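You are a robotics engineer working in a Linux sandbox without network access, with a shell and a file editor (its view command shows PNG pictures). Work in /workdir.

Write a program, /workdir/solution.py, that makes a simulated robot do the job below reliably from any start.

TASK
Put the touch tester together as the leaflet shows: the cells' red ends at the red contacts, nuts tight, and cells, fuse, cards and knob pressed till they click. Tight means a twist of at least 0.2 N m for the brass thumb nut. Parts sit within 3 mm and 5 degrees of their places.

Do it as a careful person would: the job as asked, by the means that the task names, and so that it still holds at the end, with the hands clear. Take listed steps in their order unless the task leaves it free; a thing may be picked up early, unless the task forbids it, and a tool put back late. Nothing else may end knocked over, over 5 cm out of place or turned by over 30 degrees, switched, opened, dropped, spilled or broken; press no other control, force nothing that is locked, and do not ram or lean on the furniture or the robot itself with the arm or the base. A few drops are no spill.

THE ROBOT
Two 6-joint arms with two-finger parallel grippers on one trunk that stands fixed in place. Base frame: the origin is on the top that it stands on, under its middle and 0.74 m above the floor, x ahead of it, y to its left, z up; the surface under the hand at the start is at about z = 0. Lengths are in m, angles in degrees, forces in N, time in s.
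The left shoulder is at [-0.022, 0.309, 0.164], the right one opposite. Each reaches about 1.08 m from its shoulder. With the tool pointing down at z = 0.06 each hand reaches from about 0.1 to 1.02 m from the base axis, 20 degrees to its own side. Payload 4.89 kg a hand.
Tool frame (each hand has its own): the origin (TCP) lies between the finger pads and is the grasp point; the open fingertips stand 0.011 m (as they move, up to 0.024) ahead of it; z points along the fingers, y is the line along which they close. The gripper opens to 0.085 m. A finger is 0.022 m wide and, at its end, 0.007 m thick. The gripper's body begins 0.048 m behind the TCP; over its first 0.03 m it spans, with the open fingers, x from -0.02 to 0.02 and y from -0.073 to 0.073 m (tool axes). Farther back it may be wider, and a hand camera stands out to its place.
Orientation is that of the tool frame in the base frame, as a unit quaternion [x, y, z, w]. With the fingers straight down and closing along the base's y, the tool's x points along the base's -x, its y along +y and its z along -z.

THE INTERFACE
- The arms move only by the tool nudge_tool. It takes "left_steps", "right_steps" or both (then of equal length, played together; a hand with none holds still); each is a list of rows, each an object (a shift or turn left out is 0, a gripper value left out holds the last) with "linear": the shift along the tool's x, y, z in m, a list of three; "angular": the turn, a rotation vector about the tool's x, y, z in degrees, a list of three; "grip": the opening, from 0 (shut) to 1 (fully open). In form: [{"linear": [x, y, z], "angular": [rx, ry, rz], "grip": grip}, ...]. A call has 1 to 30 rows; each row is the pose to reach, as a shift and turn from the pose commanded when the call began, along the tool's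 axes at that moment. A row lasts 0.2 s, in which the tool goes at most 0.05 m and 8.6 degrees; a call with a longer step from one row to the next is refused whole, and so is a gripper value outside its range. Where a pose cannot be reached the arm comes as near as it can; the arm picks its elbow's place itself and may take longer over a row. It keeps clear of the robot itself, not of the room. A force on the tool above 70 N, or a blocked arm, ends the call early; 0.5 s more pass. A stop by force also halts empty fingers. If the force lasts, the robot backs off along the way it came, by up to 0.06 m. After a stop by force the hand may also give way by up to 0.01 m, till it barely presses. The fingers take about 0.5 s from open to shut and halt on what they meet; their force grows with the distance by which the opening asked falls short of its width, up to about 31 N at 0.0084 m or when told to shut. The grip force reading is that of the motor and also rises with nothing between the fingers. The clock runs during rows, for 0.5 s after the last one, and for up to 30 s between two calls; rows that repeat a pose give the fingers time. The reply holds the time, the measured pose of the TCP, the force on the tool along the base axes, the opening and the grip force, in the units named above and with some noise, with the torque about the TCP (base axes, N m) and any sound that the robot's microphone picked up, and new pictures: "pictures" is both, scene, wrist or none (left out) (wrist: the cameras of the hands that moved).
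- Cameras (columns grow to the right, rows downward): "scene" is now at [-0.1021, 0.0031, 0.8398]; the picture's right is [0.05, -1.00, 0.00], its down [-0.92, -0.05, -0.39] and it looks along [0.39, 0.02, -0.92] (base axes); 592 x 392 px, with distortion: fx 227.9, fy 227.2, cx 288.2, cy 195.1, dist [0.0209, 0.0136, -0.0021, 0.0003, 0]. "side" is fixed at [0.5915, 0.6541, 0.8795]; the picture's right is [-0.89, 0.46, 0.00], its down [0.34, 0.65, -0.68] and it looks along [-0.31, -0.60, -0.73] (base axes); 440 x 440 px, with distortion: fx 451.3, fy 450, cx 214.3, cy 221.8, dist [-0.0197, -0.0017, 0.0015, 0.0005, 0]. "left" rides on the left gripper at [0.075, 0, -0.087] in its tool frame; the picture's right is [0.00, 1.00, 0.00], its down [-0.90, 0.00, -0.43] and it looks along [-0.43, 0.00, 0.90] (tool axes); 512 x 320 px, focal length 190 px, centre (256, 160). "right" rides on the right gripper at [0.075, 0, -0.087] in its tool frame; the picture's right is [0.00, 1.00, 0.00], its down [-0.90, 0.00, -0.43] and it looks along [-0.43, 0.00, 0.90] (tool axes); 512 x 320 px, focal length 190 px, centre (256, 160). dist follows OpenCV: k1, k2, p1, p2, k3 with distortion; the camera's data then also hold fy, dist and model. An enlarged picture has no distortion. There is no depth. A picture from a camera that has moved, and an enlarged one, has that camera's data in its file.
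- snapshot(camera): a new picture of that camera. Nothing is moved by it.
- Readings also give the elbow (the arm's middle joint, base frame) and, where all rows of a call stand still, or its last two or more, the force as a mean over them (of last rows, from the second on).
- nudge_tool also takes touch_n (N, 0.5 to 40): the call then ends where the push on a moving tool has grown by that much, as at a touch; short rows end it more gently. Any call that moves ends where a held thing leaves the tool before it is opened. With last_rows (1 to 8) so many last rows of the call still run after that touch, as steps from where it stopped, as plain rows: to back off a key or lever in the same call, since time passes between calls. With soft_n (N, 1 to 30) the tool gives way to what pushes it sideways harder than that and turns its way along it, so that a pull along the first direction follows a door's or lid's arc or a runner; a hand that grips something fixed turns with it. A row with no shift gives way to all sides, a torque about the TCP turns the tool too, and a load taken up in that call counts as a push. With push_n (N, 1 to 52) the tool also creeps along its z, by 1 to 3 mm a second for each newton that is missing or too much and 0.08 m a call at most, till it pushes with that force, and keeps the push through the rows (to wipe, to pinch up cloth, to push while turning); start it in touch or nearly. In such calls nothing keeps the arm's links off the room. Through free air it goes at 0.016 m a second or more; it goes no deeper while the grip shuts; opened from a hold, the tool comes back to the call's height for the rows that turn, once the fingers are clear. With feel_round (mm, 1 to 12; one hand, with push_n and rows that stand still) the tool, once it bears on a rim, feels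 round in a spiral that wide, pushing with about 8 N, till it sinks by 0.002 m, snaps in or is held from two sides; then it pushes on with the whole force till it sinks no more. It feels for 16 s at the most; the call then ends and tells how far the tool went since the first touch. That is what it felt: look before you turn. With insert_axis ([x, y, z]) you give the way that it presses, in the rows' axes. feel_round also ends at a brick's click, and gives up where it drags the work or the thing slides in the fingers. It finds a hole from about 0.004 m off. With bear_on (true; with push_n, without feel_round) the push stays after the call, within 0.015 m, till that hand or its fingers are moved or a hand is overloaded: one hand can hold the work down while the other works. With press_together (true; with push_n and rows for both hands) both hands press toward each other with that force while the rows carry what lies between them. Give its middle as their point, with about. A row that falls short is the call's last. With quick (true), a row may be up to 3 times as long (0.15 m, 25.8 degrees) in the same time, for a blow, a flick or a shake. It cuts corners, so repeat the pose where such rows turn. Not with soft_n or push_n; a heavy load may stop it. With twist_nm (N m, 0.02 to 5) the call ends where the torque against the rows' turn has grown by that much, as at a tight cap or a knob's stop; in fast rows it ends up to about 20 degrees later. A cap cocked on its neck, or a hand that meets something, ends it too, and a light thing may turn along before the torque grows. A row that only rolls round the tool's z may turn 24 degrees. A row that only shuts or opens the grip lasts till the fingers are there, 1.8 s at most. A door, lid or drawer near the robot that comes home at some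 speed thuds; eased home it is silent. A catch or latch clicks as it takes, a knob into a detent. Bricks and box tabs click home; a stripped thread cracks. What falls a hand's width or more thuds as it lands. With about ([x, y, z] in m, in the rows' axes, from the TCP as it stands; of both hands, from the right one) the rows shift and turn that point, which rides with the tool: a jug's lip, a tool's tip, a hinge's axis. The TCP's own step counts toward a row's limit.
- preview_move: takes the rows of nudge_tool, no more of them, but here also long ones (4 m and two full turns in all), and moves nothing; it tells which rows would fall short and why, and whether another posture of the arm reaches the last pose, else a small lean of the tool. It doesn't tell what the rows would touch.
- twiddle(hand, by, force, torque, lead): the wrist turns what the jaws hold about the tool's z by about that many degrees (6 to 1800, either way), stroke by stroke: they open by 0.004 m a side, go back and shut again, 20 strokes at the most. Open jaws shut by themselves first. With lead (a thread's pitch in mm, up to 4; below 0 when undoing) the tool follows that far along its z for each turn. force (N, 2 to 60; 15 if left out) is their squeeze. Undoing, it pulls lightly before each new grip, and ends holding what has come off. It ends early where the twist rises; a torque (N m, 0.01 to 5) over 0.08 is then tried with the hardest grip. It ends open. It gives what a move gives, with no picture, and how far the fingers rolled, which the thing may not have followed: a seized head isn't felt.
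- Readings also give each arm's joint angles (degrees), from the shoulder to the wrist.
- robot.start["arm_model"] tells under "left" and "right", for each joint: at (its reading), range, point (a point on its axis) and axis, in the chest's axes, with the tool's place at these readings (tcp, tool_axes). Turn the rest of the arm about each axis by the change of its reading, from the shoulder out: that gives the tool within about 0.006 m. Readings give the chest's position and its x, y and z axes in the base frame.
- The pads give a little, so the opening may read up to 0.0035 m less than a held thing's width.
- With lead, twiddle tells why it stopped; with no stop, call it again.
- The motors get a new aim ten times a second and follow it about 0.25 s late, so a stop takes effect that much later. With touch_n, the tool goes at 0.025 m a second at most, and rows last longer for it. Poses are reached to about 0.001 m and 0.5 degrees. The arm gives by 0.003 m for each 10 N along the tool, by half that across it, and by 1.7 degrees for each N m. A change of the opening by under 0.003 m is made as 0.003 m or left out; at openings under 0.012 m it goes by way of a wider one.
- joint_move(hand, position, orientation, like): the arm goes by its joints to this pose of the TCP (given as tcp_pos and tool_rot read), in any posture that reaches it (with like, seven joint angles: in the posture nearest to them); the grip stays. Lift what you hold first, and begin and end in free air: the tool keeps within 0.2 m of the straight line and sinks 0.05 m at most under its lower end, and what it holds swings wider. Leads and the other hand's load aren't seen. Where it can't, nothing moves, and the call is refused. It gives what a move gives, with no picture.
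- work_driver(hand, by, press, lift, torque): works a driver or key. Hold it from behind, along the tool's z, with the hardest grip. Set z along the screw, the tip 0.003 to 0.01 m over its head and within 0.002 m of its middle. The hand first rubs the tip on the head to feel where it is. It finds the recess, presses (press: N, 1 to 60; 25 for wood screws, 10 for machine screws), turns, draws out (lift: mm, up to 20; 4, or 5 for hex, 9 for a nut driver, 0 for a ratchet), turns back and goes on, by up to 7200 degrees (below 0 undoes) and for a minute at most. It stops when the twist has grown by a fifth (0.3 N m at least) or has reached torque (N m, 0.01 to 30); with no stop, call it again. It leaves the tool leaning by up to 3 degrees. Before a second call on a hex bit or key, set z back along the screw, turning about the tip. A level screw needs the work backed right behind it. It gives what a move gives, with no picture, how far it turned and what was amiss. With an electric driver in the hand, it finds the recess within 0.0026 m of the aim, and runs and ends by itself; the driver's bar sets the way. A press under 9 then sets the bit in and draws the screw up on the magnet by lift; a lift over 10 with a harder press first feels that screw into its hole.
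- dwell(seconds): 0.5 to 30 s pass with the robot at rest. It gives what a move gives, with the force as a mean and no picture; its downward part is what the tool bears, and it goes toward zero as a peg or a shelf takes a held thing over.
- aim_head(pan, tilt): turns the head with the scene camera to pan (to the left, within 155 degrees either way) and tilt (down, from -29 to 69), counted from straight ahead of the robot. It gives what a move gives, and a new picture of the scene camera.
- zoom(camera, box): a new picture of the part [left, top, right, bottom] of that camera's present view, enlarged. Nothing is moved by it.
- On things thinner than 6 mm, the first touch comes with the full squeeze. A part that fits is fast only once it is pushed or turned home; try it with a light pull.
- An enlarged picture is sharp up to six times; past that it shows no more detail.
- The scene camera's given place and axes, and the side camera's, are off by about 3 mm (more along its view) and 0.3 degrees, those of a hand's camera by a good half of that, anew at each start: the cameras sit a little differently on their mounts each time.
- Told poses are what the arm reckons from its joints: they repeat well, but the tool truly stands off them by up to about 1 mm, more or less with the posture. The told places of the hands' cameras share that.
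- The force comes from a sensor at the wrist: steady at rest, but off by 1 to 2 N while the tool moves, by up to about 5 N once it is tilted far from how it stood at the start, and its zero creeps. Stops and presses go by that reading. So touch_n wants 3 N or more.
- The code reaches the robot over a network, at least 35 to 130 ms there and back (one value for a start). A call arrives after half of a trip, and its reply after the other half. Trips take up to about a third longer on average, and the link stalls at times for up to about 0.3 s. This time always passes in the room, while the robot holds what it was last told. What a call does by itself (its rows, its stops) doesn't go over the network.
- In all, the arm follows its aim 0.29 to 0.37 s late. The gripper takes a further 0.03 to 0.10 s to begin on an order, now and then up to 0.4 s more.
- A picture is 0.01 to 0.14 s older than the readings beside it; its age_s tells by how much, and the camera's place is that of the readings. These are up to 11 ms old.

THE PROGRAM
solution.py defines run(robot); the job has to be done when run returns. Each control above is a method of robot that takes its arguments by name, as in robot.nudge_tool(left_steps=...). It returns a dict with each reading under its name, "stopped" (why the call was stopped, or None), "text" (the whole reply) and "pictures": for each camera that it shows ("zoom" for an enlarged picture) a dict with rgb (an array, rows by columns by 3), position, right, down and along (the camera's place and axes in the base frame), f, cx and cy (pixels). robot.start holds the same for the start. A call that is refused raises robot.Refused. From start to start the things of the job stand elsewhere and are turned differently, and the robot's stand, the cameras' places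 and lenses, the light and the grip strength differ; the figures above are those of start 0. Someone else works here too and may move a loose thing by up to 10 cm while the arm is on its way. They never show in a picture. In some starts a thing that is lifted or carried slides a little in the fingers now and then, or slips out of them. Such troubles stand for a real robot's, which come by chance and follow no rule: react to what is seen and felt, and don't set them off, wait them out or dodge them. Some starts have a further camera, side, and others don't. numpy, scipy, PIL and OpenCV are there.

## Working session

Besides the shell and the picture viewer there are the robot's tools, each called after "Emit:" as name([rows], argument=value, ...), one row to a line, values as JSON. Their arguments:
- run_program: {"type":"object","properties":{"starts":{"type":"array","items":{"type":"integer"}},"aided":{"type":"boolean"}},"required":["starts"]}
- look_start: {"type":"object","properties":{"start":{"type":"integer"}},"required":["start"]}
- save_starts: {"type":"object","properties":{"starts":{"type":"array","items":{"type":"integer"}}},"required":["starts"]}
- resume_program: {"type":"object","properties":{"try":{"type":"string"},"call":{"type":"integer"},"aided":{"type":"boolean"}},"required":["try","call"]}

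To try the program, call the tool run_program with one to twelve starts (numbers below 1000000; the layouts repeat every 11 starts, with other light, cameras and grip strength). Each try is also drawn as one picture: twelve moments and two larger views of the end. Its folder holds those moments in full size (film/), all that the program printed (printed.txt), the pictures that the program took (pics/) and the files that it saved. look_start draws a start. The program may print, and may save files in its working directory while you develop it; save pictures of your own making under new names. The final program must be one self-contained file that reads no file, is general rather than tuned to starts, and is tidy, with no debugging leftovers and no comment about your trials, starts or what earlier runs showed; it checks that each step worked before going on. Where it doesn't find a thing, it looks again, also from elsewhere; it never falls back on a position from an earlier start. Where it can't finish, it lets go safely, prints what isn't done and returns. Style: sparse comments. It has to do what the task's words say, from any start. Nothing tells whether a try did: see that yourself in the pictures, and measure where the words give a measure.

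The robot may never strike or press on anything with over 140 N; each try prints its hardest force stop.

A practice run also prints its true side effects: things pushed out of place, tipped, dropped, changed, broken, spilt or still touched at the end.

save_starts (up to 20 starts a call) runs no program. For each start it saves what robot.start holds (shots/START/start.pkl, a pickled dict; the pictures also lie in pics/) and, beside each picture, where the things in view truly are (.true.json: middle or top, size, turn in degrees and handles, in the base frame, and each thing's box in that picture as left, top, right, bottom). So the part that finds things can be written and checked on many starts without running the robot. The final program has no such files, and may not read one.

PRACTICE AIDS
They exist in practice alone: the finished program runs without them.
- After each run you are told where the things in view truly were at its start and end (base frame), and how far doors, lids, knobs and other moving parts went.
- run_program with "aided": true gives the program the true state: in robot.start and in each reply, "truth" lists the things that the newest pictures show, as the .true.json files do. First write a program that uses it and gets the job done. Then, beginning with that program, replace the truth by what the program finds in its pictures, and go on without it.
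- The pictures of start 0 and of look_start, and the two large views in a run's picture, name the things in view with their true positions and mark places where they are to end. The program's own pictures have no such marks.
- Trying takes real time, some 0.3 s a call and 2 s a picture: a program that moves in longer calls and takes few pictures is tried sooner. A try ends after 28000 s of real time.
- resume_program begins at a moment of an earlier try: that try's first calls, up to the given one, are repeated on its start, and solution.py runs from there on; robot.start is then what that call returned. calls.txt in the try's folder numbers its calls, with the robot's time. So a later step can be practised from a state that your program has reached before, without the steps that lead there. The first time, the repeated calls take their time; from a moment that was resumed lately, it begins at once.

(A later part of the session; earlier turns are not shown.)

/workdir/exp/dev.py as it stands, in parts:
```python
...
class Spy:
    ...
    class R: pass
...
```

Emit:
run_program(starts=[109], aided=true)

```text
start 109: the program ran to its end; ended at 1405 s after 794 calls; force stops 0; side effects: none; picture: runs/047_start109/film.png
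truly, at the start (base frame, m): touch tester chassis middle [0.295, -0.161, 0.026], turned -94.0 degrees; main board middle [0.069, -0.584, 0.02], turned 84.0 degrees; tester cover middle [0.224, 0.131, 0.014], turned -110.0 degrees; cell middle [0.301, -0.588, 0.009], turned -41.0 degrees; cell middle [0.471, -0.497, 0.009], turned 83.0 degrees; fuse middle [0.386, -0.306, 0.003], turned -26.0 degrees; brass thumb nut middle [0.209, 0.341, 0.007], turned -160.0 degrees; brass thumb nut middle [0.46, 0.211, 0.007], turned -62.0 degrees; round knob middle [0.168, 0.292, 0.008], turned 54.0 degrees; red model card middle [0.304, -0.35, 0.026], turned -91.0 degrees; blue model card middle [0.303, -0.446, 0.026], turned -91.0 degrees; yellow model card middle [0.304, -0.414, 0.026], turned -91.0 degrees; white model card middle [0.304, -0.319, 0.026], turned -91.0 degrees; tester leaflet middle [0.553, -0.156, 0.133], turned -79.0 degrees; sealed cragfil carton middle [0.621, -0.455, 0.052], turned -89.0 degrees; slotted card holder middle [0.304, -0.382, 0.009], turned -91.0 degrees
truly, at the end (base frame, m): touch tester chassis middle [0.293, -0.161, 0.026], turned -94.0 degrees; main board middle [0.323, -0.163, 0.034], turned -94.0 degrees; tester cover middle [0.293, -0.161, 0.05], turned -94.0 degrees; cell middle [0.245, -0.106, 0.021], turned -94.0 degrees; cell middle [0.237, -0.209, 0.021], turned -94.0 degrees; fuse middle [0.241, -0.157, 0.021], turned -94.0 degrees; brass thumb nut middle [0.267, -0.247, 0.046], turned -98.0 degrees; brass thumb nut middle [0.279, -0.072, 0.046], turned -113.0 degrees; round knob middle [0.319, -0.223, 0.049], turned 164.0 degrees; red model card middle [0.327, -0.113, 0.041], turned -94.0 degrees; blue model card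 middle [0.325, -0.141, 0.041], turned -94.0 degrees; yellow model card middle [0.323, -0.169, 0.041], turned -94.0 degrees; white model card middle [0.321, -0.196, 0.041], turned -94.0 degrees; sealed cragfil carton middle [0.617, -0.585, 0.052], turned -93.0 degrees; sealed cragfil carton middle [0.621, -0.455, 0.052], turned -89.0 degrees; slotted card holder middle [0.304, -0.382, 0.009], turned -90.0 degrees
left 0 setbacks 2 real 1367 []
```

```bash
cd /workdir; awk '/## 7 /,0' runs/047_start109/log.txt | cut -c1-220; sed -n 60,112p src/b_parts.py
```

```text
## 7 red card
 [563] inspect red card right True [ 305.  -349.7    4.8] [-0.   0.  89.5] err [ 1.   0.3 -0.2]
  plan ('direct', 'right', 'w8.1', 'g0 t10') 0s at [187.5  24.2   3.6] [-5.000e-01  1.000e-01 -1.765e+02]
 [572] took right w8.1/8.0 lean 0 c10
 [582] gauge 0.79 slide [0.4 0.  0.6] [ 0.2  0.1 -0. ] err [ 0.6 -0.2 -0.2]
  [586] nudge_tool | heard: snap
 [586] insert True touch [ 0.2  0.2 -0.8] F [ 0.4 -2.2  7.3] end [ 0.2  0.2 -0.8] F [ 0.4 -2.2  7.3] heard: snap
 [599] pressed right [ 0.9 -0.9 -0.8] F [ 0.4 -0.2  0.5] clicked True
== s8 599
## 8 blue card
 [606] inspect blue card right True [ 304.  -445.3    5.9] [  0.    0.  -90.4] err [ 1.  -0.3  0.9]
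  plan ('direct', 'right', 'w8.1', 'g1 t7') 0s at [283.3  30.8   4.4] [-0.   0.2  3.7]
 [615] took right w8.1/8.0 lean 10 c7
 [626] gauge 0.77 slide [0.4 0.1 0.2] [ 0.4  0.2 -0. ] err [0.8 0.5 0.6]
  [630] nudge_tool | heard: snap
 [630] insert True touch [ 0.3 -0.3  0.2] F [-3.3 -1.7 12.3] end [ 0.3 -0.3  0.2] F [-3.3 -1.7 12.3] heard: snap
 [643] pressed right [-0.8 -0.1 -0.6] F [0.8 0.1 0.4] clicked True
== s9 643
## 9 yellow card
 [649] inspect yellow card right True [ 304.4 -413.5    5.3] [-0.   0.  89.6] err [ 0.4 -0.5  0.3]
  plan ('direct', 'right', 'w8.1', 'g1 t7') 0s at [251.5  27.8   5. ] [  -0.    -0.4 -176.4]
 [658] took right w8.1/8.0 lean 10 c7
 [668] gauge 0.78 slide [0.2 0.  0.8] [ 0.5  0.  -0.1] err [ 0.6 -0.2 -0.1]
  [672] nudge_tool | heard: snap
 [672] insert True touch [ 0.4  0.  -0.3] F [-1.5 -2.3 12.3] end [ 0.4  0.  -0.3] F [-1.5 -2.3 12.3] heard: snap
 [685] pressed right [-0.1 -0.9 -0.8] F [ 0.3 -0.4  0.7] clicked True
== s10 685
## 10 white card
 [691] inspect white card right True [ 305.  -318.5    6.2] [  0.    0.  -90.4] err [ 1.  -0.5  1.2]
  plan ('direct', 'right', 'w8.1', 'g0 t8') 0s at [156.6  22.    6. ] [-0.3  0.   3.7]
 [700] took right w8.1/8.0 lean 0 c8
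 [710] gauge 0.77 slide [0.5 0.  0.9] [-0.2 -0.2  0. ] err [-0.   0.2  0.7]
  [714] nudge_tool | heard: snap
 [714] insert True touch [-0.1 -0.   0.5] F [-4.  -1.4 11.5] end [-0.1 -0.   0.5] F [-4.  -1.4 11.5] heard: snap
 [727] pressed right [ 0.3  0.1 -0.9] F [ 0.1 -0.5  0.8] clicked True
== s11 727
## 11 knob
preview: left hand would fall short: row 8 (row 8: the arm would meet the robot's body; short by 0.004 m and 0.0 degrees; no clear posture reaches the last pose from her
preview: left hand would fall short: row 8 (row 8: the arm would meet the robot's body; short by 0.004 m and 0.0 degrees; no clear posture reaches the last pose from her
preview: left hand would fall short: row 10 (row 10: the arm would meet the robot's body; short by 0.004 m and 0.0 degrees; no clear posture reaches the last pose from h
 [738] inspect knob left True [167.9 292.3   0. ] [-0.   0.  15.1] err [-0.1  0.3  0. ]
  plan ('direct', 'left', 'w21.7', 'g3 t16') 2s at [-4.430e+02 -1.581e+02  3.000e-01] [ -0.3   0.3 109.2]
 [748] took left w21.7/21.6 lean 30 c16
 [755] pin at [0.2 0.  0. ] [ 0. -0.  0.]
 [759] gauge 0.85 slide [-0.2 -0.   0.3] [-0.   0.5  0. ] err [0.2 0.  0.2]
  [764] nudge_tool | the left tool went since the first touch: [-0.0005, 0.0009, -0.0092] / stopped in row 4 (left hand): it sank and bears again, or is held from two sides; the commanded pose is now the measured one
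 [764] insert True touch [ 0.7 -0.1  9.7] F [-1.2 -1.   1.8] end [0.2 0.8 0.7] F [-3.3  1.  10.1] 
 [771] unit moved [-0.8 -1.3  0. ] [-0.1 -0.   0.1]
  [775] nudge_tool | heard: snap
 [778] pressed left [ 0.9  0.8 -0.4] F [ 0.  -1.   3.5] clicked True
== s12 778
## 12 blue card
 [789] pressed left [ 0.7 -0.8 -0.8] F [-0.1 -0.4  2.5] clicked True
== s13 789
   (touch ['[ 0.7 -0.8 -0.8] F [-0.1 -0.4  2.5]', '[ 0.3  0.1 -0.9] F [ 0.1 -0.5  0.8]'] w [0.0, 0.0] )
    for x in SLOTS:
        solids += funnel(x, 0, (4.55, 19.05), (1.1, 15.4), (2.34, 16.55), 1.7, 10.5, 11.7)
    smooth = [rounded(53, 67, -7, 7, 0.7, 13.6, 0.8), lathe(60, 0, [(2.95, 13.6), (2.95, 34.2), (1.9, 35.8)], 16)]
    return Shape(solids, marks, smooth)


def cover_pieces():
    marks = [ring(x, y, 3.37, 3.1) for x, y in STUDS] + [ring(*SHAFT, 4.5, 3.1), rect(-62, 46, 49.1, 77, 3.1)]
    for x in SLOTS:
        marks += [rect(x - 1.8, x + 1.8, 13.9, 46.1, 3.1), rect(x - 9.2, x + 9.2, 51.9, 74.2, 3.1)]
    handle = [rounded(-31.8, 31.8, -35.8, -24.2, 17, 28, 3)]
    handle += [rounded(x - 4, x + 4, -36, -24, 0, 18, 1.5) for x in (-28, 28)]
    return [box(-105, 105, -90, 90, 0, 3.1)], marks, handle


def cell_piece(start, end):
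    return lathe(0, 0, [(9.03, start), (9.03, end)], 32)[:, [2, 0, 1]]


def fuse_blades():
    blade = np.vstack([rect(-t, t, -w, w, z) for t, w, z in ((0.4, 2.8, 7.7), (0.4, 2.8, 1.1), (0.12, 2.35, 0))])
    return [blade + (0, y, 0) for y in (-4.73, 4.73)]


def card_blade(foot):
    return box(-0.85, 0.85, -15, 15, foot, 26.5)


def pin_end(r, foot, shoulder, top):
    return Shape(smooth=[lathe(0, 0, [(r, foot), (r, shoulder), (1.88, top)], 16)], marks=[ring(0, 0, 1.88, top, 16)])


def knurl(r, z):
    return ring(0, 0, 1, z, 48) * np.array([(r, r, 1), (r - 0.63, r - 0.63, 1)] * 24)


FUSE_BODY = rounded(-2.3, 2.3, -9.5, 9.5, 7.65, 19.85, 1)
CARD_HEAD = rounded(-4.05, 4.05, -15, 15, 26, 42, 1.9)
NUT_DISC = lathe(0, 0, [(12.4, 5), (12.4, 13.2), (11.7, 14)], 24, 7.5)
KNOB_BODY = lathe(0, 0, [(10.87, 0), (10.87, 14.5), (9.4, 16)], 32)
CHASSIS = chassis_shape()
BOARD = board_shape()
COVER = Shape(*cover_pieces())
CELL = Shape([cell_piece(-32.5, 20.9), cell_piece(20.9, 31.7)])
FUSE = Shape(fuse_blades(), smooth=[FUSE_BODY])
CARD_TAG, CARD_CONTACTS = rect(-1.82, 1.82, -11, 11, 42.05), rect(-12.9, 12.9, 1.1, 7, 0.87)[:, [2, 0, 1]]
CARD = Shape([card_blade(0)], [CARD_TAG, CARD_CONTACTS, CARD_CONTACTS * (-1, -1, 1)], [CARD_HEAD])
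STANDING_CARD = Shape([card_blade(14)], [CARD_TAG], [CARD_HEAD])
NUT = Shape(marks=[ring(0, 0, 3.3, 14, 32), knurl(12.33, 14), knurl(13.06, 13.2), knurl(13.06, 5),
                   *[mark[::-1] for mark in (ring(0, 0, 3.3, 0, 32), ring(0, 0, 7, 0), knurl(13.06, 5), knurl(13.06, 13.2))]],
            hiding=[NUT_DISC, lathe(0, 0, [(7, 0), (7, 7)])])
KNOB = Shape(smooth=[KNOB_BODY], marks=[ring(0, 0, 7.2, 16.05, 32)])
PIN_ENDS = {"knob": pin_end(2.95, -3, 9.2, 10.8), "nut": pin_end(3.05, 0, 10.3, 12.3)}
```

```bash
cd /workdir && cat > solution.py <<'E'
import numpy as np
from scipy.spatial.transform import Rotation as R
def show(r):
    print([l for l in r['text'].split('\n') if l.startswith(('heard','stopped'))], np.round(np.array(r['right_tcp_pos'])*1000,1), r.get('right_mean force', r['right_ft_force']), r['right_gripper_width'])
    for t in r.get('truth',[]):
        if any(k in t['name'] for k in ('chassis','board','blue','red ')): print('    ',t['name'],np.round(np.array(t['centre'])*1000,1),t.get('yaw'),t.get('tilt'))
def run(robot):
    r=robot.dwell(seconds=0.5); show(r); show({**r,'truth':robot.snapshot(camera='right')['truth']})
    for k in range(10):
        up=R.from_quat(r['right_tool_rot']).as_matrix()[2]*0.005
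        r=robot.nudge_tool(right_steps=[dict(linear=up.tolist())]*3,pictures='wrist'); show(r)
E
```

```text
(no output)
```

Emit:
resume_program(try="046_start109", call=631, aided=true)

```text
start 109: the program ran to its end; ended at 1184 s after 12 calls; force stops 0; side effects: touch card blue is still touched; picture: runs/048_start109/film.png
truly, at the start (base frame, m): touch tester chassis middle [0.295, -0.161, 0.026], turned -94.0 degrees; main board middle [0.069, -0.584, 0.02], turned 84.0 degrees; tester cover middle [0.224, 0.131, 0.014], turned -110.0 degrees; cell middle [0.301, -0.588, 0.009], turned -41.0 degrees; cell middle [0.471, -0.497, 0.009], turned 83.0 degrees; fuse middle [0.386, -0.306, 0.003], turned -26.0 degrees; brass thumb nut middle [0.209, 0.341, 0.007], turned -160.0 degrees; brass thumb nut middle [0.46, 0.211, 0.007], turned -62.0 degrees; round knob middle [0.168, 0.292, 0.008], turned 54.0 degrees; red model card middle [0.304, -0.35, 0.026], turned -91.0 degrees; blue model card middle [0.303, -0.446, 0.026], turned -91.0 degrees; yellow model card middle [0.304, -0.414, 0.026], turned -91.0 degrees; white model card middle [0.304, -0.319, 0.026], turned -91.0 degrees; tester leaflet middle [0.553, -0.156, 0.133], turned -79.0 degrees; sealed cragfil carton middle [0.621, -0.455, 0.052], turned -89.0 degrees; slotted card holder middle [0.304, -0.382, 0.009], turned -91.0 degrees
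truly, at the end (base frame, m): touch tester chassis middle [0.289, -0.162, 0.026], turned -94.0 degrees; main board middle [0.319, -0.164, 0.034], turned -94.0 degrees; tester cover middle [0.29, -0.162, 0.05], turned -94.0 degrees; cell middle [0.241, -0.107, 0.021], turned -94.0 degrees; cell middle [0.234, -0.21, 0.021], turned -94.0 degrees; fuse middle [0.237, -0.159, 0.021], turned -94.0 degrees; brass thumb nut middle [0.264, -0.249, 0.046], turned -96.0 degrees; brass thumb nut middle [0.275, -0.073, 0.046], turned -112.0 degrees; round knob middle [0.168, 0.292, 0.008], turned 54.0 degrees; red model card middle [0.322, -0.115, 0.041], turned -94.0 degrees; blue model card middle [0.319, -0.14, 0.095], turned -95.0 degrees; yellow model card middle [0.304, -0.413, 0.026], turned -90.0 degrees; white model card middle [0.304, -0.317, 0.026], turned -90.0 degrees; tester leaflet middle [0.56, -0.155, 0.133], turned -80.0 degrees; slotted card holder middle [0.304, -0.382, 0.009], turned -90.0 degrees; ribbed board rest middle [0.213, -0.375, 0.007], turned -90.0 degrees
 -94.0 0
     blue model card [ 318. -140.   53.] -95.0 18
     ribbed board rest [ 213. -375.    7.] -90.0 0
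[] [ 310.3 -135.4   89.8] [0.55, 0.29, -1.42] 0.008
     touch tester chassis [ 289. -162.   26.] -94.0 0
     main board [ 319. -164.   34.] -94.0 0
     red model card [ 322. -115.   41.] -94.0 0
     blue model card [ 319. -140.   59.] -95.0 18
     ribbed board rest [ 213. -375.    7.] -90.0 0
[] [ 310.2 -135.2   95.1] [0.34, 0.25, -1.58] 0.008
     touch tester chassis [ 289. -162.   26.] -94.0 0
     main board [ 319. -164.   34.] -94.0 0
     red model card [ 322. -115.   41.] -94.0 0
     blue model card [ 319. -140.   64.] -95.0 18
     ribbed board rest [ 213. -375.    7.] -90.0 0
[] [ 310.  -135.3  100.2] [0.52, 0.52, -1.59] 0.008
     touch tester chassis [ 289. -162.   26.] -94.0 0
     main board [ 319. -164.   34.] -94.0 0
     red model card [ 322. -115.   41.] -94.0 0
     blue model card [ 319. -140.   69.] -95.0 18
     ribbed board rest [ 213. -375.    7.] -90.0 0
[] [ 309.9 -135.6  105.1] [0.43, 0.59, -1.51] 0.008
     touch tester chassis [ 289. -162.   26.] -94.0 0
     main board [ 319. -164.   34.] -94.0 0
     red model card [ 322. -115.   41.] -94.0 0
     blue model card [ 319. -140.   74.] -95.0 18
     ribbed board rest [ 213. -375.    7.] -90.0 0
[] [ 309.6 -135.5  110.2] [0.31, 0.35, -1.57] 0.008
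     touch tester chassis [ 289. -162.   26.] -94.0 0
     main board [ 319. -164.   34.] -94.0 0
     red model card [ 322. -115.   41.] -94.0 0
     blue model card [ 319. -140.   79.] -95.0 18
     ribbed board rest [ 213. -375.    7.] -90.0 0
[] [ 310.1 -135.2  115.5] [0.36, 0.45, -1.44] 0.008
     touch tester chassis [ 289. -162.   26.] -94.0 0
     main board [ 319. -164.   34.] -94.0 0
     red model card [ 322. -115.   41.] -94.0 0
     blue model card [ 319. -140.   84.] -95.0 18
     ribbed board rest [ 213. -375.    7.] -90.0 0
[] [ 309.9 -135.5  120.4] [0.3, 0.44, -1.46] 0.008
     touch tester chassis [ 289. -162.   26.] -94.0 0
     main board [ 319. -164.   34.] -94.0 0
     red model card [ 322. -115.   41.] -94.0 0
     blue model card [ 319. -140.   89.] -95.0 18
     ribbed board rest [ 213. -375.    7.] -90.0 0
[] [ 309.9 -135.4  125.6] [0.3, 0.32, -1.62] 0.008
     touch tester chassis [ 289. -162.   26.] -94.0 0
     main board [ 319. -164.   34.] -94.0 0
     red model card [ 322. -115.   41.] -94.0 0
     blue model card [ 319. -140.   95.] -95.0 18
     ribbed board rest [ 213. -375.    7.] -90.0 0
```

```bash
cd /workdir && head -22 runs/048_start109/printed.txt; cat > solution.py <<'E'
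import numpy as np
def show(r):
    print([l for l in r['text'].split('\n') if l.startswith(('heard','stopped'))], np.round(np.array(r['right_tcp_pos'])*1000,1), r.get('right_mean force', r['right_ft_force']), r['right_gripper_width'])
    for t in r.get('truth',[]):
        if any(k in t['name'] for k in ('chassis','board','blue','red ')): print('    ',t['name'],np.round(np.array(t['centre'])*1000,1),t.get('yaw'),t.get('tilt'))
def run(robot):
    show(robot.start)
    r=robot.dwell(seconds=0.5); show({**r,'truth':robot.snapshot(camera='right')['truth']})
E
```

```text
[] [ 310.4 -135.9   75.2] [0.5, -0.72, -0.04] 0.008
     touch tester chassis [ 289. -162.   26.] -94.0 0
     main board [ 319. -165.   34.] -94.0 0
     red model card [ 323. -115.   41.] -94.0 0
     blue model card [ 319. -140.   44.] -94.0 18
     ribbed board rest [ 213. -375.    7.] -90.0 0
[] [ 310.4 -135.9   75.2] [0.5, -0.72, -0.04] 0.008
     touch tester chassis [ 289. -162.   26.] -94.0 0
     main board [ 319. -165.   34.] -94.0 0
     red model card [ 323. -115.   41.] -94.0 0
     blue model card [ 319. -140.   44.] -94.0 18
     ribbed board rest [ 213. -375.    7.] -90.0 0
[] [ 309.3 -135.6   79.7] [-2.82, 0.4, -3.42] 0.008
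     touch tester chassis [ 289. -162.   26.] -94.0 0
     main board [ 319. -164.   34.] -94.0 0
     red model card [ 322. -115.   41.] -94.0 0
     blue model card [ 318. -140.   49.] -95.0 18
     ribbed board rest [ 213. -375.    7.] -90.0 0
[] [ 308.7 -135.6   84.4] [-5.06, 0.55, -4.07] 0.008
     touch tester chassis [ 289. -162.   26.] -94.0 0
     main board [ 319. -164.   34.] -94.0 0
     red model card [ 322. -115.   41.] -94.0 0
```

Emit:
resume_program(try="046_start109", call=632, aided=true)

```text
start 109: the program ran to its end; ended at 1175 s after 2 calls; force stops 0; side effects: touch card blue is still touched; picture: runs/049_start109/film.png
truly, at the start (base frame, m): touch tester chassis middle [0.295, -0.161, 0.026], turned -94.0 degrees; main board middle [0.069, -0.584, 0.02], turned 84.0 degrees; tester cover middle [0.224, 0.131, 0.014], turned -110.0 degrees; cell middle [0.301, -0.588, 0.009], turned -41.0 degrees; cell middle [0.471, -0.497, 0.009], turned 83.0 degrees; fuse middle [0.386, -0.306, 0.003], turned -26.0 degrees; brass thumb nut middle [0.209, 0.341, 0.007], turned -160.0 degrees; brass thumb nut middle [0.46, 0.211, 0.007], turned -62.0 degrees; round knob middle [0.168, 0.292, 0.008], turned 54.0 degrees; red model card middle [0.304, -0.35, 0.026], turned -91.0 degrees; blue model card middle [0.303, -0.446, 0.026], turned -91.0 degrees; yellow model card middle [0.304, -0.414, 0.026], turned -91.0 degrees; white model card middle [0.304, -0.319, 0.026], turned -91.0 degrees; tester leaflet middle [0.553, -0.156, 0.133], turned -79.0 degrees; sealed cragfil carton middle [0.621, -0.455, 0.052], turned -89.0 degrees; slotted card holder middle [0.304, -0.382, 0.009], turned -91.0 degrees
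truly, at the end (base frame, m): touch tester chassis middle [0.262, -0.18, 0.026], turned -93.0 degrees; main board middle [0.292, -0.182, 0.034], turned -93.0 degrees; tester cover middle [0.263, -0.18, 0.05], turned -93.0 degrees; brass thumb nut middle [0.238, -0.267, 0.046], turned -96.0 degrees; brass thumb nut middle [0.247, -0.091, 0.046], turned -111.0 degrees; round knob middle [0.168, 0.292, 0.008], turned 54.0 degrees; red model card middle [0.295, -0.132, 0.041], turned -93.0 degrees; blue model card middle [0.281, -0.162, 0.094], turned -95.0 degrees; yellow model card middle [0.304, -0.413, 0.026], turned -90.0 degrees; white model card middle [0.304, -0.317, 0.026], turned -90.0 degrees; slotted card holder middle [0.304, -0.382, 0.009], turned -90.0 degrees; ribbed board rest middle [0.213, -0.375, 0.007], turned -90.0 degrees; tester leaflet middle [0.56, -0.155, 0.133], turned -80.0 degrees; sealed ampelvo carton middle [0.615, 0.415, 0.051], turned -90.0 degrees; cell rest middle [0.158, -0.515, 0.007], turned -79.0 degrees; sealed ampelvo carton middle [0.619, 0.29, 0.051], turned -88.0 degrees
[] [ 271.1 -158.   125. ] [0.4, 0.6, -1.9] 0.008
     touch tester chassis [ 262. -180.   26.] -93.0 0
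     main board [ 292. -182.   34.] -93.0 0
     red model card [ 295. -132.   41.] -93.0 0
     blue model card [ 281. -162.   94.] -95.0 18
     ribbed board rest [ 213. -375.    7.] -90.0 0
[] [ 271.  -158.   124.7] [0.35, 0.43, -1.71] 0.008
     touch tester chassis [ 262. -180.   26.] -93.0 0
     main board [ 292. -182.   34.] -93.0 0
     red model card [ 295. -132.   41.] -93.0 0
     blue model card [ 281. -162.   94.] -95.0 18
     ribbed board rest [ 213. -375.    7.] -90.0 0
```

```bash
cd /workdir && cat src/e_job.py
```

```text
# ---------------------------------------------------------------- keeping track of the parts

NUMBERS = {"cell": 2, "nut": 2}
SURVEY = ((65, 0.37), (28, 0.37), (-12, 0.35), (-52, 0.32))
SEARCH = ((92, 0.33), (72, 0.45), (46, 0.33), (8, 0.3), (-32, 0.3), (-75, 0.28))


class Bench:
    """Both arms and what they have seen."""

    def __init__(self, robot):
        self.room = Room()
        self.arms = [Arm(robot, name, self.room) for name in ("left", "right")]
        self.arms[0].other, self.arms[1].other = self.arms[::-1]
        self.refuted, self.last_seen, self.tried = [], {}, collections.Counter()

    def park(self, arm):
        return gap(arm.aim, arm.home)[0] < 0.01 or arm.go(arm.home)

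    def use(self, arm):
        """Gets the other arm out of the way."""
        self.park(arm.other)
        return arm

    def prepare(self):
        for arm in self.arms:
            arm.line(shifted(arm.aim, EZ * max(0.01, 0.36 - arm.aim[2, 3])), 0.04)
        for arm in sorted(self.arms, key=lambda a: abs(a.T[1, 3])):
            self.park(arm)
        for arm in self.arms:
            arm.calibrate()
            arm.fingers(85)

    def sweep(self, arm, stops, height=0.33):
        """Overviews from stops (bearing, radius) round the arm's foot."""
        views = []
        for bearing, radius in stops:
            out, side = (rot(EZ * (bearing + a)) @ EX * arm.chain.flip for a in (0, 90 if bearing < 0 else -90))
            spot = pose(arm.chain.base * (1, 1, 0) + out * radius + EZ * height, frame(-EZ, side))
            if self.use(arm).free(spot[None], 0.02)[0] and arm.go(spot):
                views.append(arm.overview())
        if arm.mat is None and views:
            arm.mat = mat_colour(views)
            for view in views:
                paint(view, arm.mat)
        return views

    def survey(self):
        left, right = self.arms
        views = self.sweep(left, SURVEY[::-1]) + self.sweep(right, SURVEY[:3])
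        self.room.chart(views)
        self.room.outline()
        views += self.sweep(right, SURVEY[3:])
        self.room.chart(views[-1:])
        for view in views:
            view.screens += self.room.backdrop()
            blank(view)
        for kind in KINDS.values():
            for _, T in self.room.credible(locate(views, kind, self.room.things, self.room.open, 5))[:NUMBERS.get(kind.name, 1)]:
                self.room.add(Thing(kind, at_rest(kind, T, self.room.things)))

    def behold(self, arm, points, *subjects):
        """A picture of some points, with all but its subjects that may hide them as screens."""
        view = arm.look(points, 1.1)
        view.screens += [(t.kind.shape, t.T) for t in self.room.things
                         if t not in subjects and math.dist(t.middle, points.mean(0)) < t.kind.reach + 0.15]
        if arm.load:
            view.screens.append((arm.load[0].kind.shape, view.tool @ arm.load[1]))
        return view

    def study(self, arm, thing, bounds):
        view = self.behold(arm, bounds, thing)
        expect(view, self.others(thing))
        return view

    def close_views(self, arm, point, distance, shoot):
        """Two pictures of a place from different sides, as far as the arm gets there."""
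        views = []
        self.use(arm)
        for _ in range(2):
            if any(arm.go(spot) for spot in itertools.islice(arm.viewpoints(point, distance, [v.eye for v in views]), 5)):
                views.append(shoot())
        return views

    def inspect(self, thing, arm):
        """Finds a thing's pose from close by; False if it is not seen where it was."""
        kind, others, bounds = thing.kind, self.others(thing), thing.bounds(0.026 if thing.doubts < 0 else 0.014)
        views = self.close_views(arm, thing.middle, 0.15 + 0.8 * kind.reach, lambda: self.study(arm, thing, bounds))
        if not views:
            return False

        def near(point):
            return math.dist(point[:2], thing.middle[:2]) < kind.reach + 0.025

        floor = max(0.0, apply(thing.T, kind.hull)[:, 2].min() - 0.007)
        found = [sighting(views, kind, thing.T, others), *locate(views, kind, others, near, 2, floor)]
        if thing.doubts or max(mark for mark, _ in found) < 0.3:
            found += locate(views, kind, others, near, 2, floor, tumbled=True)
        mark, T = max(found, key=lambda s: s[0])
        if mark < 0.22 or not shows(views, kind, T):
            return False
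        thing.T = at_rest(kind, T, others)
        self.room.add(thing, views)
        return True

    def others(self, thing):
        return [t for t in self.room.things if t is not thing]

    def nearer(self, point):
        """The arms with empty hands, the one nearer to a point first."""
        return sorted((arm for arm in self.arms if not arm.load), key=lambda arm: math.dist(arm.chain.base, point))

    def searches(self, near):
        """Sets of pictures that look ever farther for a thing last seen near a point."""
        for arm in self.nearer(near)[:1] if near is not None else ():
            yield self.close_views(arm, near * (1, 1, 0), 0.28, arm.overview)
        for stops, height in ((SURVEY, 0.33), (SEARCH, 0.27)):
            yield [view for arm in self.arms if not arm.load for view in self.sweep(arm, stops, height)]

    def search(self, kind, near, known, hunches=()):
        """Looks for a thing that is missing, also at the poses `hunches`, and returns its rough pose."""
        def letdowns(point):
            return sum(name == kind.name and math.dist(p[:2], point[:2]) < 0.015 for name, p in self.refuted)

        def possible(point):
            return self.room.open(point) and letdowns(point) < 3

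        best, found = 0.07, None
        for views in self.searches(near):
            self.room.chart(views)
            for view in views:
                view.screens += [(t.kind.shape, t.T) for t in known]
            sightings = [sight for floor, tumbled in ((0, False), (0.025, False), (0.012, True))
                         for sight in locate(views, kind, known, possible, 4, floor, tumbled)]
            for mark, T in self.room.credible(sightings + [sighting(views, kind, T, known) for T in hunches if views]):
                mark *= 0.55 ** letdowns(apply(T, kind.shape.middle))
                if mark > best:
                    best, found = mark, T
            if best > 0.3:
                break
        if found is None:
            raise Impasse(f"the {kind.name} cannot be found")
        return at_rest(kind, found, known)

    def lose(self, thing):
        self.room.remove(thing)
        self.last_seen[thing.kind.name] = thing.middle

    def find(self, name, hunches=()):
        """A loose thing of a kind with its exact pose; one that has gone astray comes first."""
        kind = KINDS[name]
        for _ in range(5):
            loose = [t for t in self.room.things if t.kind is kind and t.seat is None]
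            if name in self.last_seen or not loose:
                thing = Thing(kind, self.search(kind, self.last_seen.pop(name, None), self.room.things, hunches))
                thing.doubts = -2
                self.room.add(thing)
            else:
                thing = min(loose, key=lambda t: t.doubts)
            if thing.misses < 2 and any(self.inspect(thing, arm) for arm in self.nearer(thing.middle)):
                return thing
            self.refuted.append((name, thing.middle))
            self.lose(thing)
        raise Setback(f"the {name} cannot be made out")
```

```bash
cd /workdir && awk '/^class Room/,0' src/d_sight.py; sed -n 140,420p src/f_plan.py
```

```text
class Room:
    """The bench as far as it is known: walls, cartons, leaflet, parts, and the low rests that are not mat."""
    CELL, CORNER, COUNT = 0.003, np.array([-0.15, -0.9]), (300, 600)
    RESTS, TABLE = "rests", "table"

    def __init__(self):
        self.things, self.feet = [], []
        self.wall, self.cartons, self.leaflet, self.margin = -0.69, 0.47, None, 0.008
        self.mat, self.footprints = np.zeros(self.COUNT, bool), {}
        self.bare = np.zeros(self.COUNT, np.float32)
        self.spots = np.pad(np.stack(np.indices(self.COUNT), -1) * self.CELL + self.CORNER, ((0, 0), (0, 0), (0, 1)))

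    def read(self, chart, points):
        cells = np.rint((np.asarray(points)[..., :2] - self.CORNER) / self.CELL).astype(int)
        return chart[tuple(np.moveaxis(np.clip(cells, 0, np.array(self.COUNT) - 1), -1, 0))]

    def distance(self, points, skip=()):
        x, y, z = points.T
        gaps = [y - self.wall, self.cartons + 0.2 - x, np.maximum(self.cartons - self.margin - x, z - 0.108)]
        gaps += [np.maximum(np.hypot(x - a, y - b) - COLLAR, np.abs(z - 0.057) - 0.022) for a, b, _ in self.feet]
        if self.TABLE not in skip:
            gaps.append(z)
        if self.leaflet is None:
            gaps.append(np.maximum(0.38 - x, z - 0.27))
        else:
            gaps.append(LEAFLET.distance(apply(inv(self.leaflet), points)) - 0.002)
        if self.RESTS not in skip:
            gaps.append(self.from_rests(points))
        low, high = points.min(0) - 0.05, points.max(0) + 0.05
        near = [t for t in self.things if np.all(np.abs(t.middle - np.clip(t.middle, low, high)) < t.kind.reach)]
        return np.min(gaps + [thing.distance(points) for thing in near if thing not in skip], axis=0)

    def from_rests(self, points):
        return np.maximum(self.read(self.bare, points), points[:, 2] - 0.017)

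    def chart(self, views):
        """Notes where the pictures show the mat."""
        for view in views:
            steep = view.eye[2] > 0.5 * np.linalg.norm(self.spots - view.eye, axis=-1)
            seen = np.zeros(self.COUNT, np.uint8)
            seen[steep] = labels_at(view, self.spots[steep]) == MAT
            self.mat |= cv2.morphologyEx(seen, cv2.MORPH_OPEN, np.ones((2, 2))) > 0
        self.bare = self.measure(np.any([self.mat, *self.footprints.values()], axis=0))

    def under(self, thing, spare):
        corners = (apply(thing.T, thing.kind.shape.points)[:, :2] - self.CORNER) / self.CELL
        under = np.zeros(self.COUNT, np.uint8)
        cv2.fillConvexPoly(under, cv2.convexHull(np.rint(corners[:, ::-1]).astype(np.int32)), 1)
        return cv2.dilate(under, np.ones((2 * spare + 1,) * 2)) > 0

    def add(self, thing, views=()):
        """Takes note of a thing; what hides the mat under it is no rest to beware of."""
        if thing not in self.things:
            self.things.append(thing)
        self.footprints[thing] = self.under(thing, 1 if views else 2)
        self.chart(views)

    def remove(self, thing, lifted=False):
        self.things.remove(thing)
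        footprint = self.footprints.pop(thing, False)
        if lifted and apply(thing.T, thing.kind.hull)[:, 2].min() < 1 * MM and np.abs(thing.T[2, :3]).max() > 0.9999:
            self.mat |= footprint
        self.chart([])

    def measure(self, free):
        """Signed distances from what is not free, specks aside."""
        solid = cv2.morphologyEx((~free).astype(np.uint8), cv2.MORPH_OPEN, np.ones((5, 5)))
        inside, outside = (cv2.distanceTransform(a, cv2.DIST_L2, 5) for a in (solid, 1 - solid))
        return (outside - inside) * self.CELL

    def vacant(self, thing):
        """A chart of how much room there is to lay a thing down."""
        free = self.mat & ~np.any([self.under(other, 2) for other in self.things if other is not thing], axis=0)
        return self.measure(free)

    def outline(self):
        """Finds the side wall, the leaflet and the row of cartons from the edges of the mat."""
        xs, ys = self.spots[:, 0, 0], self.spots[0, :, 1]
        share = self.mat[(xs > 0.15) & (xs < 0.45)].mean(0)
        self.wall = min(-0.69, ys[np.argmax(share > 0.45)] - 0.21)
        along = np.linspace(-200, 200, 11)
        inner = np.vstack([grid(along, (-90, -70, -30), [0]), grid((-204, 204), (-85, -70, -55), [0])]) * MM
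        outer = np.vstack([grid(along, [-103], [0]), grid((-217, 217), (-95, -85, -75), [0])]) * MM
        middles = grid(np.arange(0.45, 0.68, 0.005), np.arange(-0.35, 0.35, 0.005), [0])
        best = 0.0
        for yaw in np.arange(-120, -60, 1.5):
            hidden, shown = (self.read(self.mat, middles[:, None] + apply(flat((0, 0, 0), yaw), points)).mean(1)
                             for points in (inner, outer))
            marks = shown * (1 - hidden)
            if marks.max() > max(best, 0.55):
                best, self.leaflet = marks.max(), flat(middles[marks >= marks.max() - 0.01].mean(0), yaw)
        if self.leaflet is not None:
            beside = (np.abs(ys - self.leaflet[1, 3]) > 0.25) & (share > 0.45)
            share = self.mat[:, beside].mean(1)
            self.cartons = xs[np.argmax((xs > 0.44) & (share < 0.72))] - 0.003

    def backdrop(self):
        """Screens for the printed things at the back, whose pictures must not be taken for parts."""
        if self.leaflet is None:
            return []
        return [(CARTONS, pose(EX * self.cartons)), (LEAFLET_SCREEN, self.leaflet)]

    def from_backdrop(self, point):
        leaflet = 1.0 if self.leaflet is None else LEAFLET.distance(apply(inv(self.leaflet), [point * (1, 1, 0)]))[0]
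        return min(self.cartons - point[0], leaflet - 0.01)

    def open(self, point):
        """Whether a loose part could lie at a point."""
        return point[0] > -0.06 and self.from_backdrop(point) > 0 and self.read(self.bare, point) > -0.11

    def credible(self, sightings):
        """The sightings that are good enough, the best first, with less trust in those right by the backdrop."""
        marked = [(mark * (1 if self.from_backdrop(T[:3, 3]) > 0.025 else 0.5), T) for mark, T in sightings if mark > 0.15]
        return sorted(marked, key=lambda m: -m[0])


class Reach:
    """A way down to a part's pose with a grip: how awkward it is, the tool's pose there, and the opening."""

    def __init__(self, cost, T, opening, part):
        self.cost, self.T, self.opening, self.part = cost, T, opening, part


def covered(points, T, opening):
    """The share of some points that lie in the way of the fingers."""
    x, y, z = (apply(inv(T), points) / MM).T
    return np.mean((np.abs(x) < 11.5) & (np.abs(np.abs(y) - opening / 2 - 6.5) < 7.5) & (z < tip(opening) + 0.5))


def lean(T):
    return np.degrees(np.arccos(np.clip(-T[..., 2, 2], -1, 1)))


def reach(arm, thing, grip, places, rise, aboard=False):
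    """The best way in which an arm can hold a thing by a grip at one of some poses, and go up by `rise`."""
    places = np.array(places)
    tools = places @ grip.T
    columns = np.repeat(tools[:, None], 5, axis=1)
    columns[:, :, :3, 3] += arm.upward(tools)[:, None] * np.array([0, 0.005, 0.012, 0.025, rise])[:, None]
    joints = arm.chain.solve(columns).reshape(-1, 5, 6)
    spare = np.minimum(joints - LOWEST, HIGHEST - joints).min((1, 2))
    costs = lean(tools) * (1 if aboard else 0.4) + 60 * np.abs(tools[:, 2, 1]) + 0.03 * np.abs(joints[:, 0, 5])
    costs += 1.2 * np.maximum(0, 10 - spare) + 80 * max(0.0, math.dist(tools[0, :2, 3], arm.chain.base[:2]) - 0.62)
    good = (spare > 2) & (lean(tools) < 66) & (np.abs(tools[:, 2, 1]) < 0.55)
    best = None
    for k, play in itertools.product(np.argsort(np.where(good, costs, 1e9))[:good.sum()], (7, 4, 2.5)):
        cost, opening = costs[k] + 3 * (7 - play), min(grip.width + 2 * play, 85)
        if best and cost > best.cost - 1:
            continue
        pads = np.vstack([apply(T, pad_points(opening)) for T in columns[k, :3]] + [apply(tools[k], pad_points(grip.width))])
        tight = arm.room.distance(pads + EZ * 2 * MM, (thing, Room.RESTS, Room.TABLE)).min()
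        if tight < 0.7 * MM or pads[:, 2].min() < -0.5 * MM or \
                Thing(thing.kind, places[k]).distance(pads[:len(pads) // 4]).min() < 0.5 * MM:
            continue
        own = arm.own_gaps(joints[k], opening, None, arm.other.at_home).min()
        links = arm.room_gaps(joints[k], opening, skip=(thing, Room.RESTS), pads=False).min()
        tight = min(tight, links - 1 * MM)
        if tight > 0.7 * MM and own > 0:
            sunk = 0.0 if aboard else max(0.0, -arm.room.from_rests(pads).min())
            cost += 12 * np.maximum(0, 1 - np.array([tight / 0.004, own / 0.015, links / 0.012])).sum()
            cost += 20 * (sunk > 0) + 6 * sunk / MM + sum(200 * covered(bump, tools[k], opening) for bump in thing.bumps)
            if not best or cost < best.cost:
                best = Reach(cost, tools[k], opening, places[k])
    return best


class Plan:
    """One arm takes a thing and puts it at its seat, lays it down elsewhere, passes it on with the grip `meeting`,
    or slides it under its fingertips to the pose `slide`."""

    def __init__(self, arm, grip, take, put=None, staging=False, meeting=None, slide=None, cost=0.0):
        self.arm, self.grip, self.take, self.put = arm, grip, take, put
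        self.staging, self.meeting, self.slide = staging, meeting, slide
        self.cost = cost + grip.cost + take.cost + (put.cost if put else 0)


class Planner:
    """Ways to get a thing to a seat; `tried` counts the vain tries by arm and by arm and grip."""

    def __init__(self, arms, thing, seat, tried):
        self.arms, self.room, self.thing, self.how = arms, arms[0].room, thing, fitting(thing)
        self.seat, self.tried, self.puts = seat, tried, {}

    def put(self, arm, grip):
        if (arm, grip) not in self.puts:
            places = shifted(self.seat, EZ * self.how.inside / 2) @ self.how.turns
            places = places[lean(places @ grip.T) < 32]
            self.puts[arm, grip] = len(places) and reach(arm, self.thing, grip, places, self.how.hover, True)
        return self.puts[arm, grip]

    def take(self, arm, grip, T, turned=True):
        way = reach(arm, self.thing, grip, T @ self.how.turns if turned else [T], RISE)
        if way and T is self.thing.T:
            way.cost += 12 * self.tried[arm, grip] + 20 * self.tried[arm]
        return way

    def direct(self, T):
        plans = []
        for grip, arm in itertools.product(sorted(self.how.grips, key=lambda g: g.cost), self.arms):
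            if grip.cost + lean(self.seat @ self.how.turns @ grip.T).min() < min([p.cost for p in plans], default=1e9) + 5:
                take = self.put(arm, grip) and self.take(arm, grip, T)
                if take:
                    plans.append(Plan(arm, grip, take, self.put(arm, grip)))
        return plans

    def passed(self, T):
        plans = []
        for arm, grip in itertools.product(self.arms, self.how.giving):
            take = self.take(arm, grip, T)
            for second in self.how.taking if take else ():
                put = self.put(arm.other, second)
                if put and apart(grip, second):
                    plans.append(Plan(arm, grip, take, put, meeting=second, cost=20))
        return plans

    def spots(self, lying):
        """Poses in which the thing could lie clear of everything, the handiest first."""
        thing = self.thing
        lying = shifted(lying, -apply(lying, thing.kind.shape.middle) * (1, 1, 0))
        corners = apply(lying, thing.kind.shape.points)
        footprint = grid(*[np.linspace(corners[:, k].min(), corners[:, k].max(), 7) for k in (0, 1)], [0.01])
        poses = np.array([flat(p, yaw) for p in grid(np.arange(0.03, 0.43, 0.03), np.arange(-0.45, 0.5, 0.03), [0])
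                          for yaw in range(0, 360, 30)])
        clear = self.room.read(self.room.vacant(thing), placed(poses, footprint)).min(1)
        radii = np.array([np.linalg.norm((poses[:, :3, 3] - arm.chain.base)[:, :2], axis=1) for arm in self.arms])
        costs = np.maximum(0, 0.33 - radii.min(0)) + np.maximum(0, poses[:, 0, 3] - 0.35) - np.minimum(clear, 0.06)
        costs += 0.05 * np.linalg.norm(poses[:, :3, 3] - thing.middle, axis=1) + 0.02 * np.random.default_rng(0).random(len(costs))
        return poses[np.argsort(np.where(clear > 0.008, costs, 9))[:min(40, np.sum(clear > 0.008))]] @ lying

    def takes(self, T):
        """Ways to take the thing up, whatever is to follow."""
        plans = [Plan(arm, grip, take, staging=True) for arm in self.arms for grip in self.how.grips
                 if (take := self.take(arm, grip, T))]
        chance = np.random.default_rng(self.tried.total())
        for grip in sorted(makeshifts(self.thing), key=lambda g: g.cost + 3 * self.tried.total() * chance.random()):
            if sum(plan.cost < grip.cost + 25 for plan in plans) > 7:
                break
            pads = apply(T @ grip.T, pad_points(grip.width + 5)) + EZ * 2 * MM
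            if self.room.distance(pads, (self.thing, Room.RESTS, Room.TABLE)).min() > 0:
                plans += [Plan(arm, grip, take, staging=True) for arm in self.arms if (take := self.take(arm, grip, T, False))]
        return sorted(plans, key=lambda p: p.cost)

    def staged(self, takes, limit):
        plans = []
        for spot in self.spots(self.how.lying) if takes else ():
            for first in takes[:12]:
                put = first.cost + STAGING < limit and self.take(first.arm, first.grip, shifted(spot, EZ * 0.3 * MM))
                onward = put and min(self.direct(spot) + self.passed(spot), key=lambda p: p.cost, default=None)
                if onward:
                    plans.append(Plan(first.arm, first.grip, first.take, put, staging=True, cost=STAGING + onward.cost))
                if put:
                    break
            if len(plans) > 3:
                break
        return plans

    def berths(self, arm, grip):
        """Ways to lay down a thing that is held by a grip: as it should lie, aslant so that it topples, or anyhow."""
        kind = self.thing.kind
        aslant = [shifted(kind.grounded(R), EZ * 2 * MM) for R in self.how.aslant]
        anyhow = [kind.grounded(R) for R in [T[:3, :3] for T in kind.rests] + [DOWN @ grip.T[:3, :3].T]]
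        for rest in [self.how.lying, *aslant, *anyhow]:
            yield from filter(None, (self.take(arm, grip, spot) for spot in self.spots(rest)))

    def slides(self):
        """Ways to slide a small thing along its floor to where there is more room to grip it."""
        thing, T, middle = self.thing, self.thing.T, self.thing.middle
        floor = floor_under(middle, self.room.things)
        if not thing.kind.core or apply(T, thing.kind.hull)[:, 2].min() > floor + 2 * MM:
            return

        def room(poses, points, radii=0.0):
            points = placed(poses, points)
            points[..., 2] = np.maximum(points[..., 2], floor + 3.5 * MM)
            return (self.room.distance(points.reshape(-1, 3), (thing, Room.TABLE)).reshape(len(poses), -1) - radii).min(1)

        def elbowroom(grip):
            centres, radii = gripper_balls(grip.width + 5)
            return np.minimum(room(ends @ grip.T, pad_points(grip.width + 3)), room(ends @ grip.T, centres[14:], radii[14:]) - MM)

        moves = grid((0, 4, 8, 13, 19, 26, 35), heading(self.seat[:3, 0]) + np.arange(0, 360, 30), (0, 25, -25, 50, -50))
        if thing.kind.axis is not None and abs(T[2, :3] @ thing.kind.axis) < 0.5:  # it would roll from under the fingers
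            moves = grid(range(0, 50, 2), heading(T[:3, :3] @ thing.kind.axis) + np.array([0, 180]), [0])
        ends = np.array([flat(middle + rot(EZ * a) @ EX * r * MM, turn) @ shifted(T, -middle) for r, a, turn in moves])
        plain = sorted((grip for grip in makeshifts(thing) if lean(T @ grip.T) < 1), key=lambda g: g.cost)[:20:2]
        gains = np.max([np.zeros(len(ends)) - 1, *map(elbowroom, plain)], axis=0)
        good = gains > max(1.3 * MM, gains[0] + 1 * MM)
        costs = moves[:, 0] + 0.2 * np.abs(moves[:, 2]) - 10 * np.minimum(gains / MM, 3.4)
        paths = [between(T, ends[k], 12) for k in np.argsort(np.where(good, costs, 1e9))[:good.sum()]]
        paths = [path for path in paths if (gaps := room(path, thing.kind.shape.points)).min() > min(0, gaps[0]) - 0.5 * MM]
        for path, grip in itertools.product(paths[:8], sorted(fingertips(thing), key=lambda g: g.cost)):
            if room(path @ grip.T, pad_points(0) + EZ * MM).min() > 0.5 * MM:
                for arm in self.arms:
                    take, put = (reach(arm, thing, grip, [place], RISE) for place in path[[0, -1]])
                    if take and put and np.abs(np.diff(arm.chain.solve([take.T, put.T]), axis=0)).max() < 90:
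                        yield Plan(arm, grip, take, put, slide=path[-1])

    def best(self):
        T = self.thing.T
        plans = self.direct(T)
        if min([p.cost for p in plans], default=1e9) > STAGING:
            plans += self.passed(T)
        limit = min([p.cost for p in plans], default=1e9)
        if limit > STAGING + 30:
            takes = self.takes(T)
            plans = plans + self.staged(takes, limit - 15) or takes
        plan = min(plans, key=lambda p: p.cost, default=None)
        if plan is None or plan.grip.cost + plan.take.cost > AWKWARD + 25 * self.tried["slide"]:
            return min(itertools.islice(self.slides(), 8), key=lambda p: p.cost, default=plan)
        return plan


def apart(first, second):
    """Whether two hands can hold a thing at once."""
    between_tools = inv(first.T) @ second.T
    (a, ra), (b, rb) = gripper_balls(first.width + 8), gripper_balls(second.width + 8)
    gaps = np.linalg.norm(a[:, None] - apply(between_tools, b), axis=-1) - ra[:, None] - rb
    pads = finger_shape(first.width).distance(apply(between_tools, pad_points(second.width)))
    return pads.min() > 1.2 * MM and min(gaps[14:].min(), gaps[:, 14:].min()) > 3 * MM


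def meetings(giver, held, grip):
    """Tool poses of both hands at which the giver's load can be taken over with a grip, the best first."""
    taker = giver.other
    toward = heading(giver.chain.base - taker.chain.base)
    axes = [frame(rot(EZ * (toward + swing)) @ rot(EY * -tilt) @ -EZ, EX) @ rot(EZ * roll)
            for tilt in (20, 45, 70, 95) for swing in (-30, 0, 30) for roll in range(0, 360, 30)]
    spots = grid((0.22, 0.29, 0.36), np.arange(-0.2, 0.21, 0.1), (0.14, 0.2, 0.27))
    takers = np.array([pose(p, R) for p in spots for R in axes])
    givers = takers @ inv(grip.T) @ inv(held)
    paths = [np.stack([T, T @ at(z=-55)], 1) for T in (givers, takers)]
    joints = [arm.chain.solve(path).reshape(-1, 2, 6) for arm, path in zip((giver, taker), paths)]
    spare = np.min([np.minimum(q - LOWEST, HIGHEST - q).min((1, 2)) for q in joints], axis=0)
    costs = np.maximum(lean(givers), lean(takers)) + 2 * np.maximum(0, 20 - spare) + 200 * takers[:, 2, 3]
    costs += 20 * (giver.room.read(giver.room.bare, takers[:, :3, 3]) < 0.03)
    for k in np.argsort(np.where(spare > 4, costs, 1e9))[:min(300, np.sum(spare > 4))]:
        hands = list(zip((giver, taker), (q[k] for q in joints), (giver.width + 8, grip.width + 8)))
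        bodies = [arm.body(q[:1], width) for arm, q, width in hands]
        if all(arm.own_gaps(q, width, None, body, True).min() > 0.004 and arm.room_gaps(q, width).min() > 0.02
               for (arm, q, width), body in zip(hands, bodies[::-1])):
            yield givers[k], takers[k]
```

Emit:
resume_program(try="046_start109", call=589, aided=true)

```text
start 109: the program ran to its end; ended at 1107 s after 2 calls; force stops 0; side effects: touch card blue is still touched; picture: runs/050_start109/film.png
truly, at the start (base frame, m): touch tester chassis middle [0.295, -0.161, 0.026], turned -94.0 degrees; main board middle [0.069, -0.584, 0.02], turned 84.0 degrees; tester cover middle [0.224, 0.131, 0.014], turned -110.0 degrees; cell middle [0.301, -0.588, 0.009], turned -41.0 degrees; cell middle [0.471, -0.497, 0.009], turned 83.0 degrees; fuse middle [0.386, -0.306, 0.003], turned -26.0 degrees; brass thumb nut middle [0.209, 0.341, 0.007], turned -160.0 degrees; brass thumb nut middle [0.46, 0.211, 0.007], turned -62.0 degrees; round knob middle [0.168, 0.292, 0.008], turned 54.0 degrees; red model card middle [0.304, -0.35, 0.026], turned -91.0 degrees; blue model card middle [0.303, -0.446, 0.026], turned -91.0 degrees; yellow model card middle [0.304, -0.414, 0.026], turned -91.0 degrees; white model card middle [0.304, -0.319, 0.026], turned -91.0 degrees; tester leaflet middle [0.553, -0.156, 0.133], turned -79.0 degrees; sealed cragfil carton middle [0.621, -0.455, 0.052], turned -89.0 degrees; slotted card holder middle [0.304, -0.382, 0.009], turned -91.0 degrees
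truly, at the end (base frame, m): touch tester chassis middle [0.289, -0.162, 0.026], turned -94.0 degrees; main board middle [0.319, -0.164, 0.034], turned -94.0 degrees; tester cover middle [0.29, -0.162, 0.05], turned -94.0 degrees; cell middle [0.241, -0.107, 0.021], turned -94.0 degrees; cell middle [0.234, -0.211, 0.021], turned -94.0 degrees; fuse middle [0.237, -0.159, 0.021], turned -94.0 degrees; brass thumb nut middle [0.263, -0.249, 0.046], turned -97.0 degrees; brass thumb nut middle [0.275, -0.073, 0.046], turned -112.0 degrees; round knob middle [0.168, 0.292, 0.008], turned 54.0 degrees; red model card middle [0.322, -0.114, 0.041], turned -94.0 degrees; blue model card middle [0.321, -0.142, 0.08], turned -94.0 degrees; yellow model card middle [0.304, -0.413, 0.026], turned -90.0 degrees; white model card middle [0.304, -0.317, 0.026], turned -90.0 degrees; tester leaflet middle [0.56, -0.155, 0.133], turned -80.0 degrees; slotted card holder middle [0.304, -0.382, 0.009], turned -90.0 degrees; ribbed board rest middle [0.213, -0.375, 0.007], turned -90.0 degrees
[] [ 324.8 -141.9  112.8] [0.9, -0.3, 0.6] 0.008
     touch tester chassis [ 289. -162.   26.] -94.0 0
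     main board [ 319. -164.   34.] -94.0 0
     red model card [ 322. -114.   41.] -94.0 0
     blue model card [ 321. -142.   80.] -94.0 1
     ribbed board rest [ 213. -375.    7.] -90.0 0
[] [ 324.9 -141.8  112.9] [0.48, -0.53, 0.27] 0.008
     touch tester chassis [ 289. -162.   26.] -94.0 0
     main board [ 319. -164.   34.] -94.0 0
     red model card [ 322. -114.   41.] -94.0 0
     blue model card [ 321. -142.   80.] -94.0 1
     ribbed board rest [ 213. -375.    7.] -90.0 0
```

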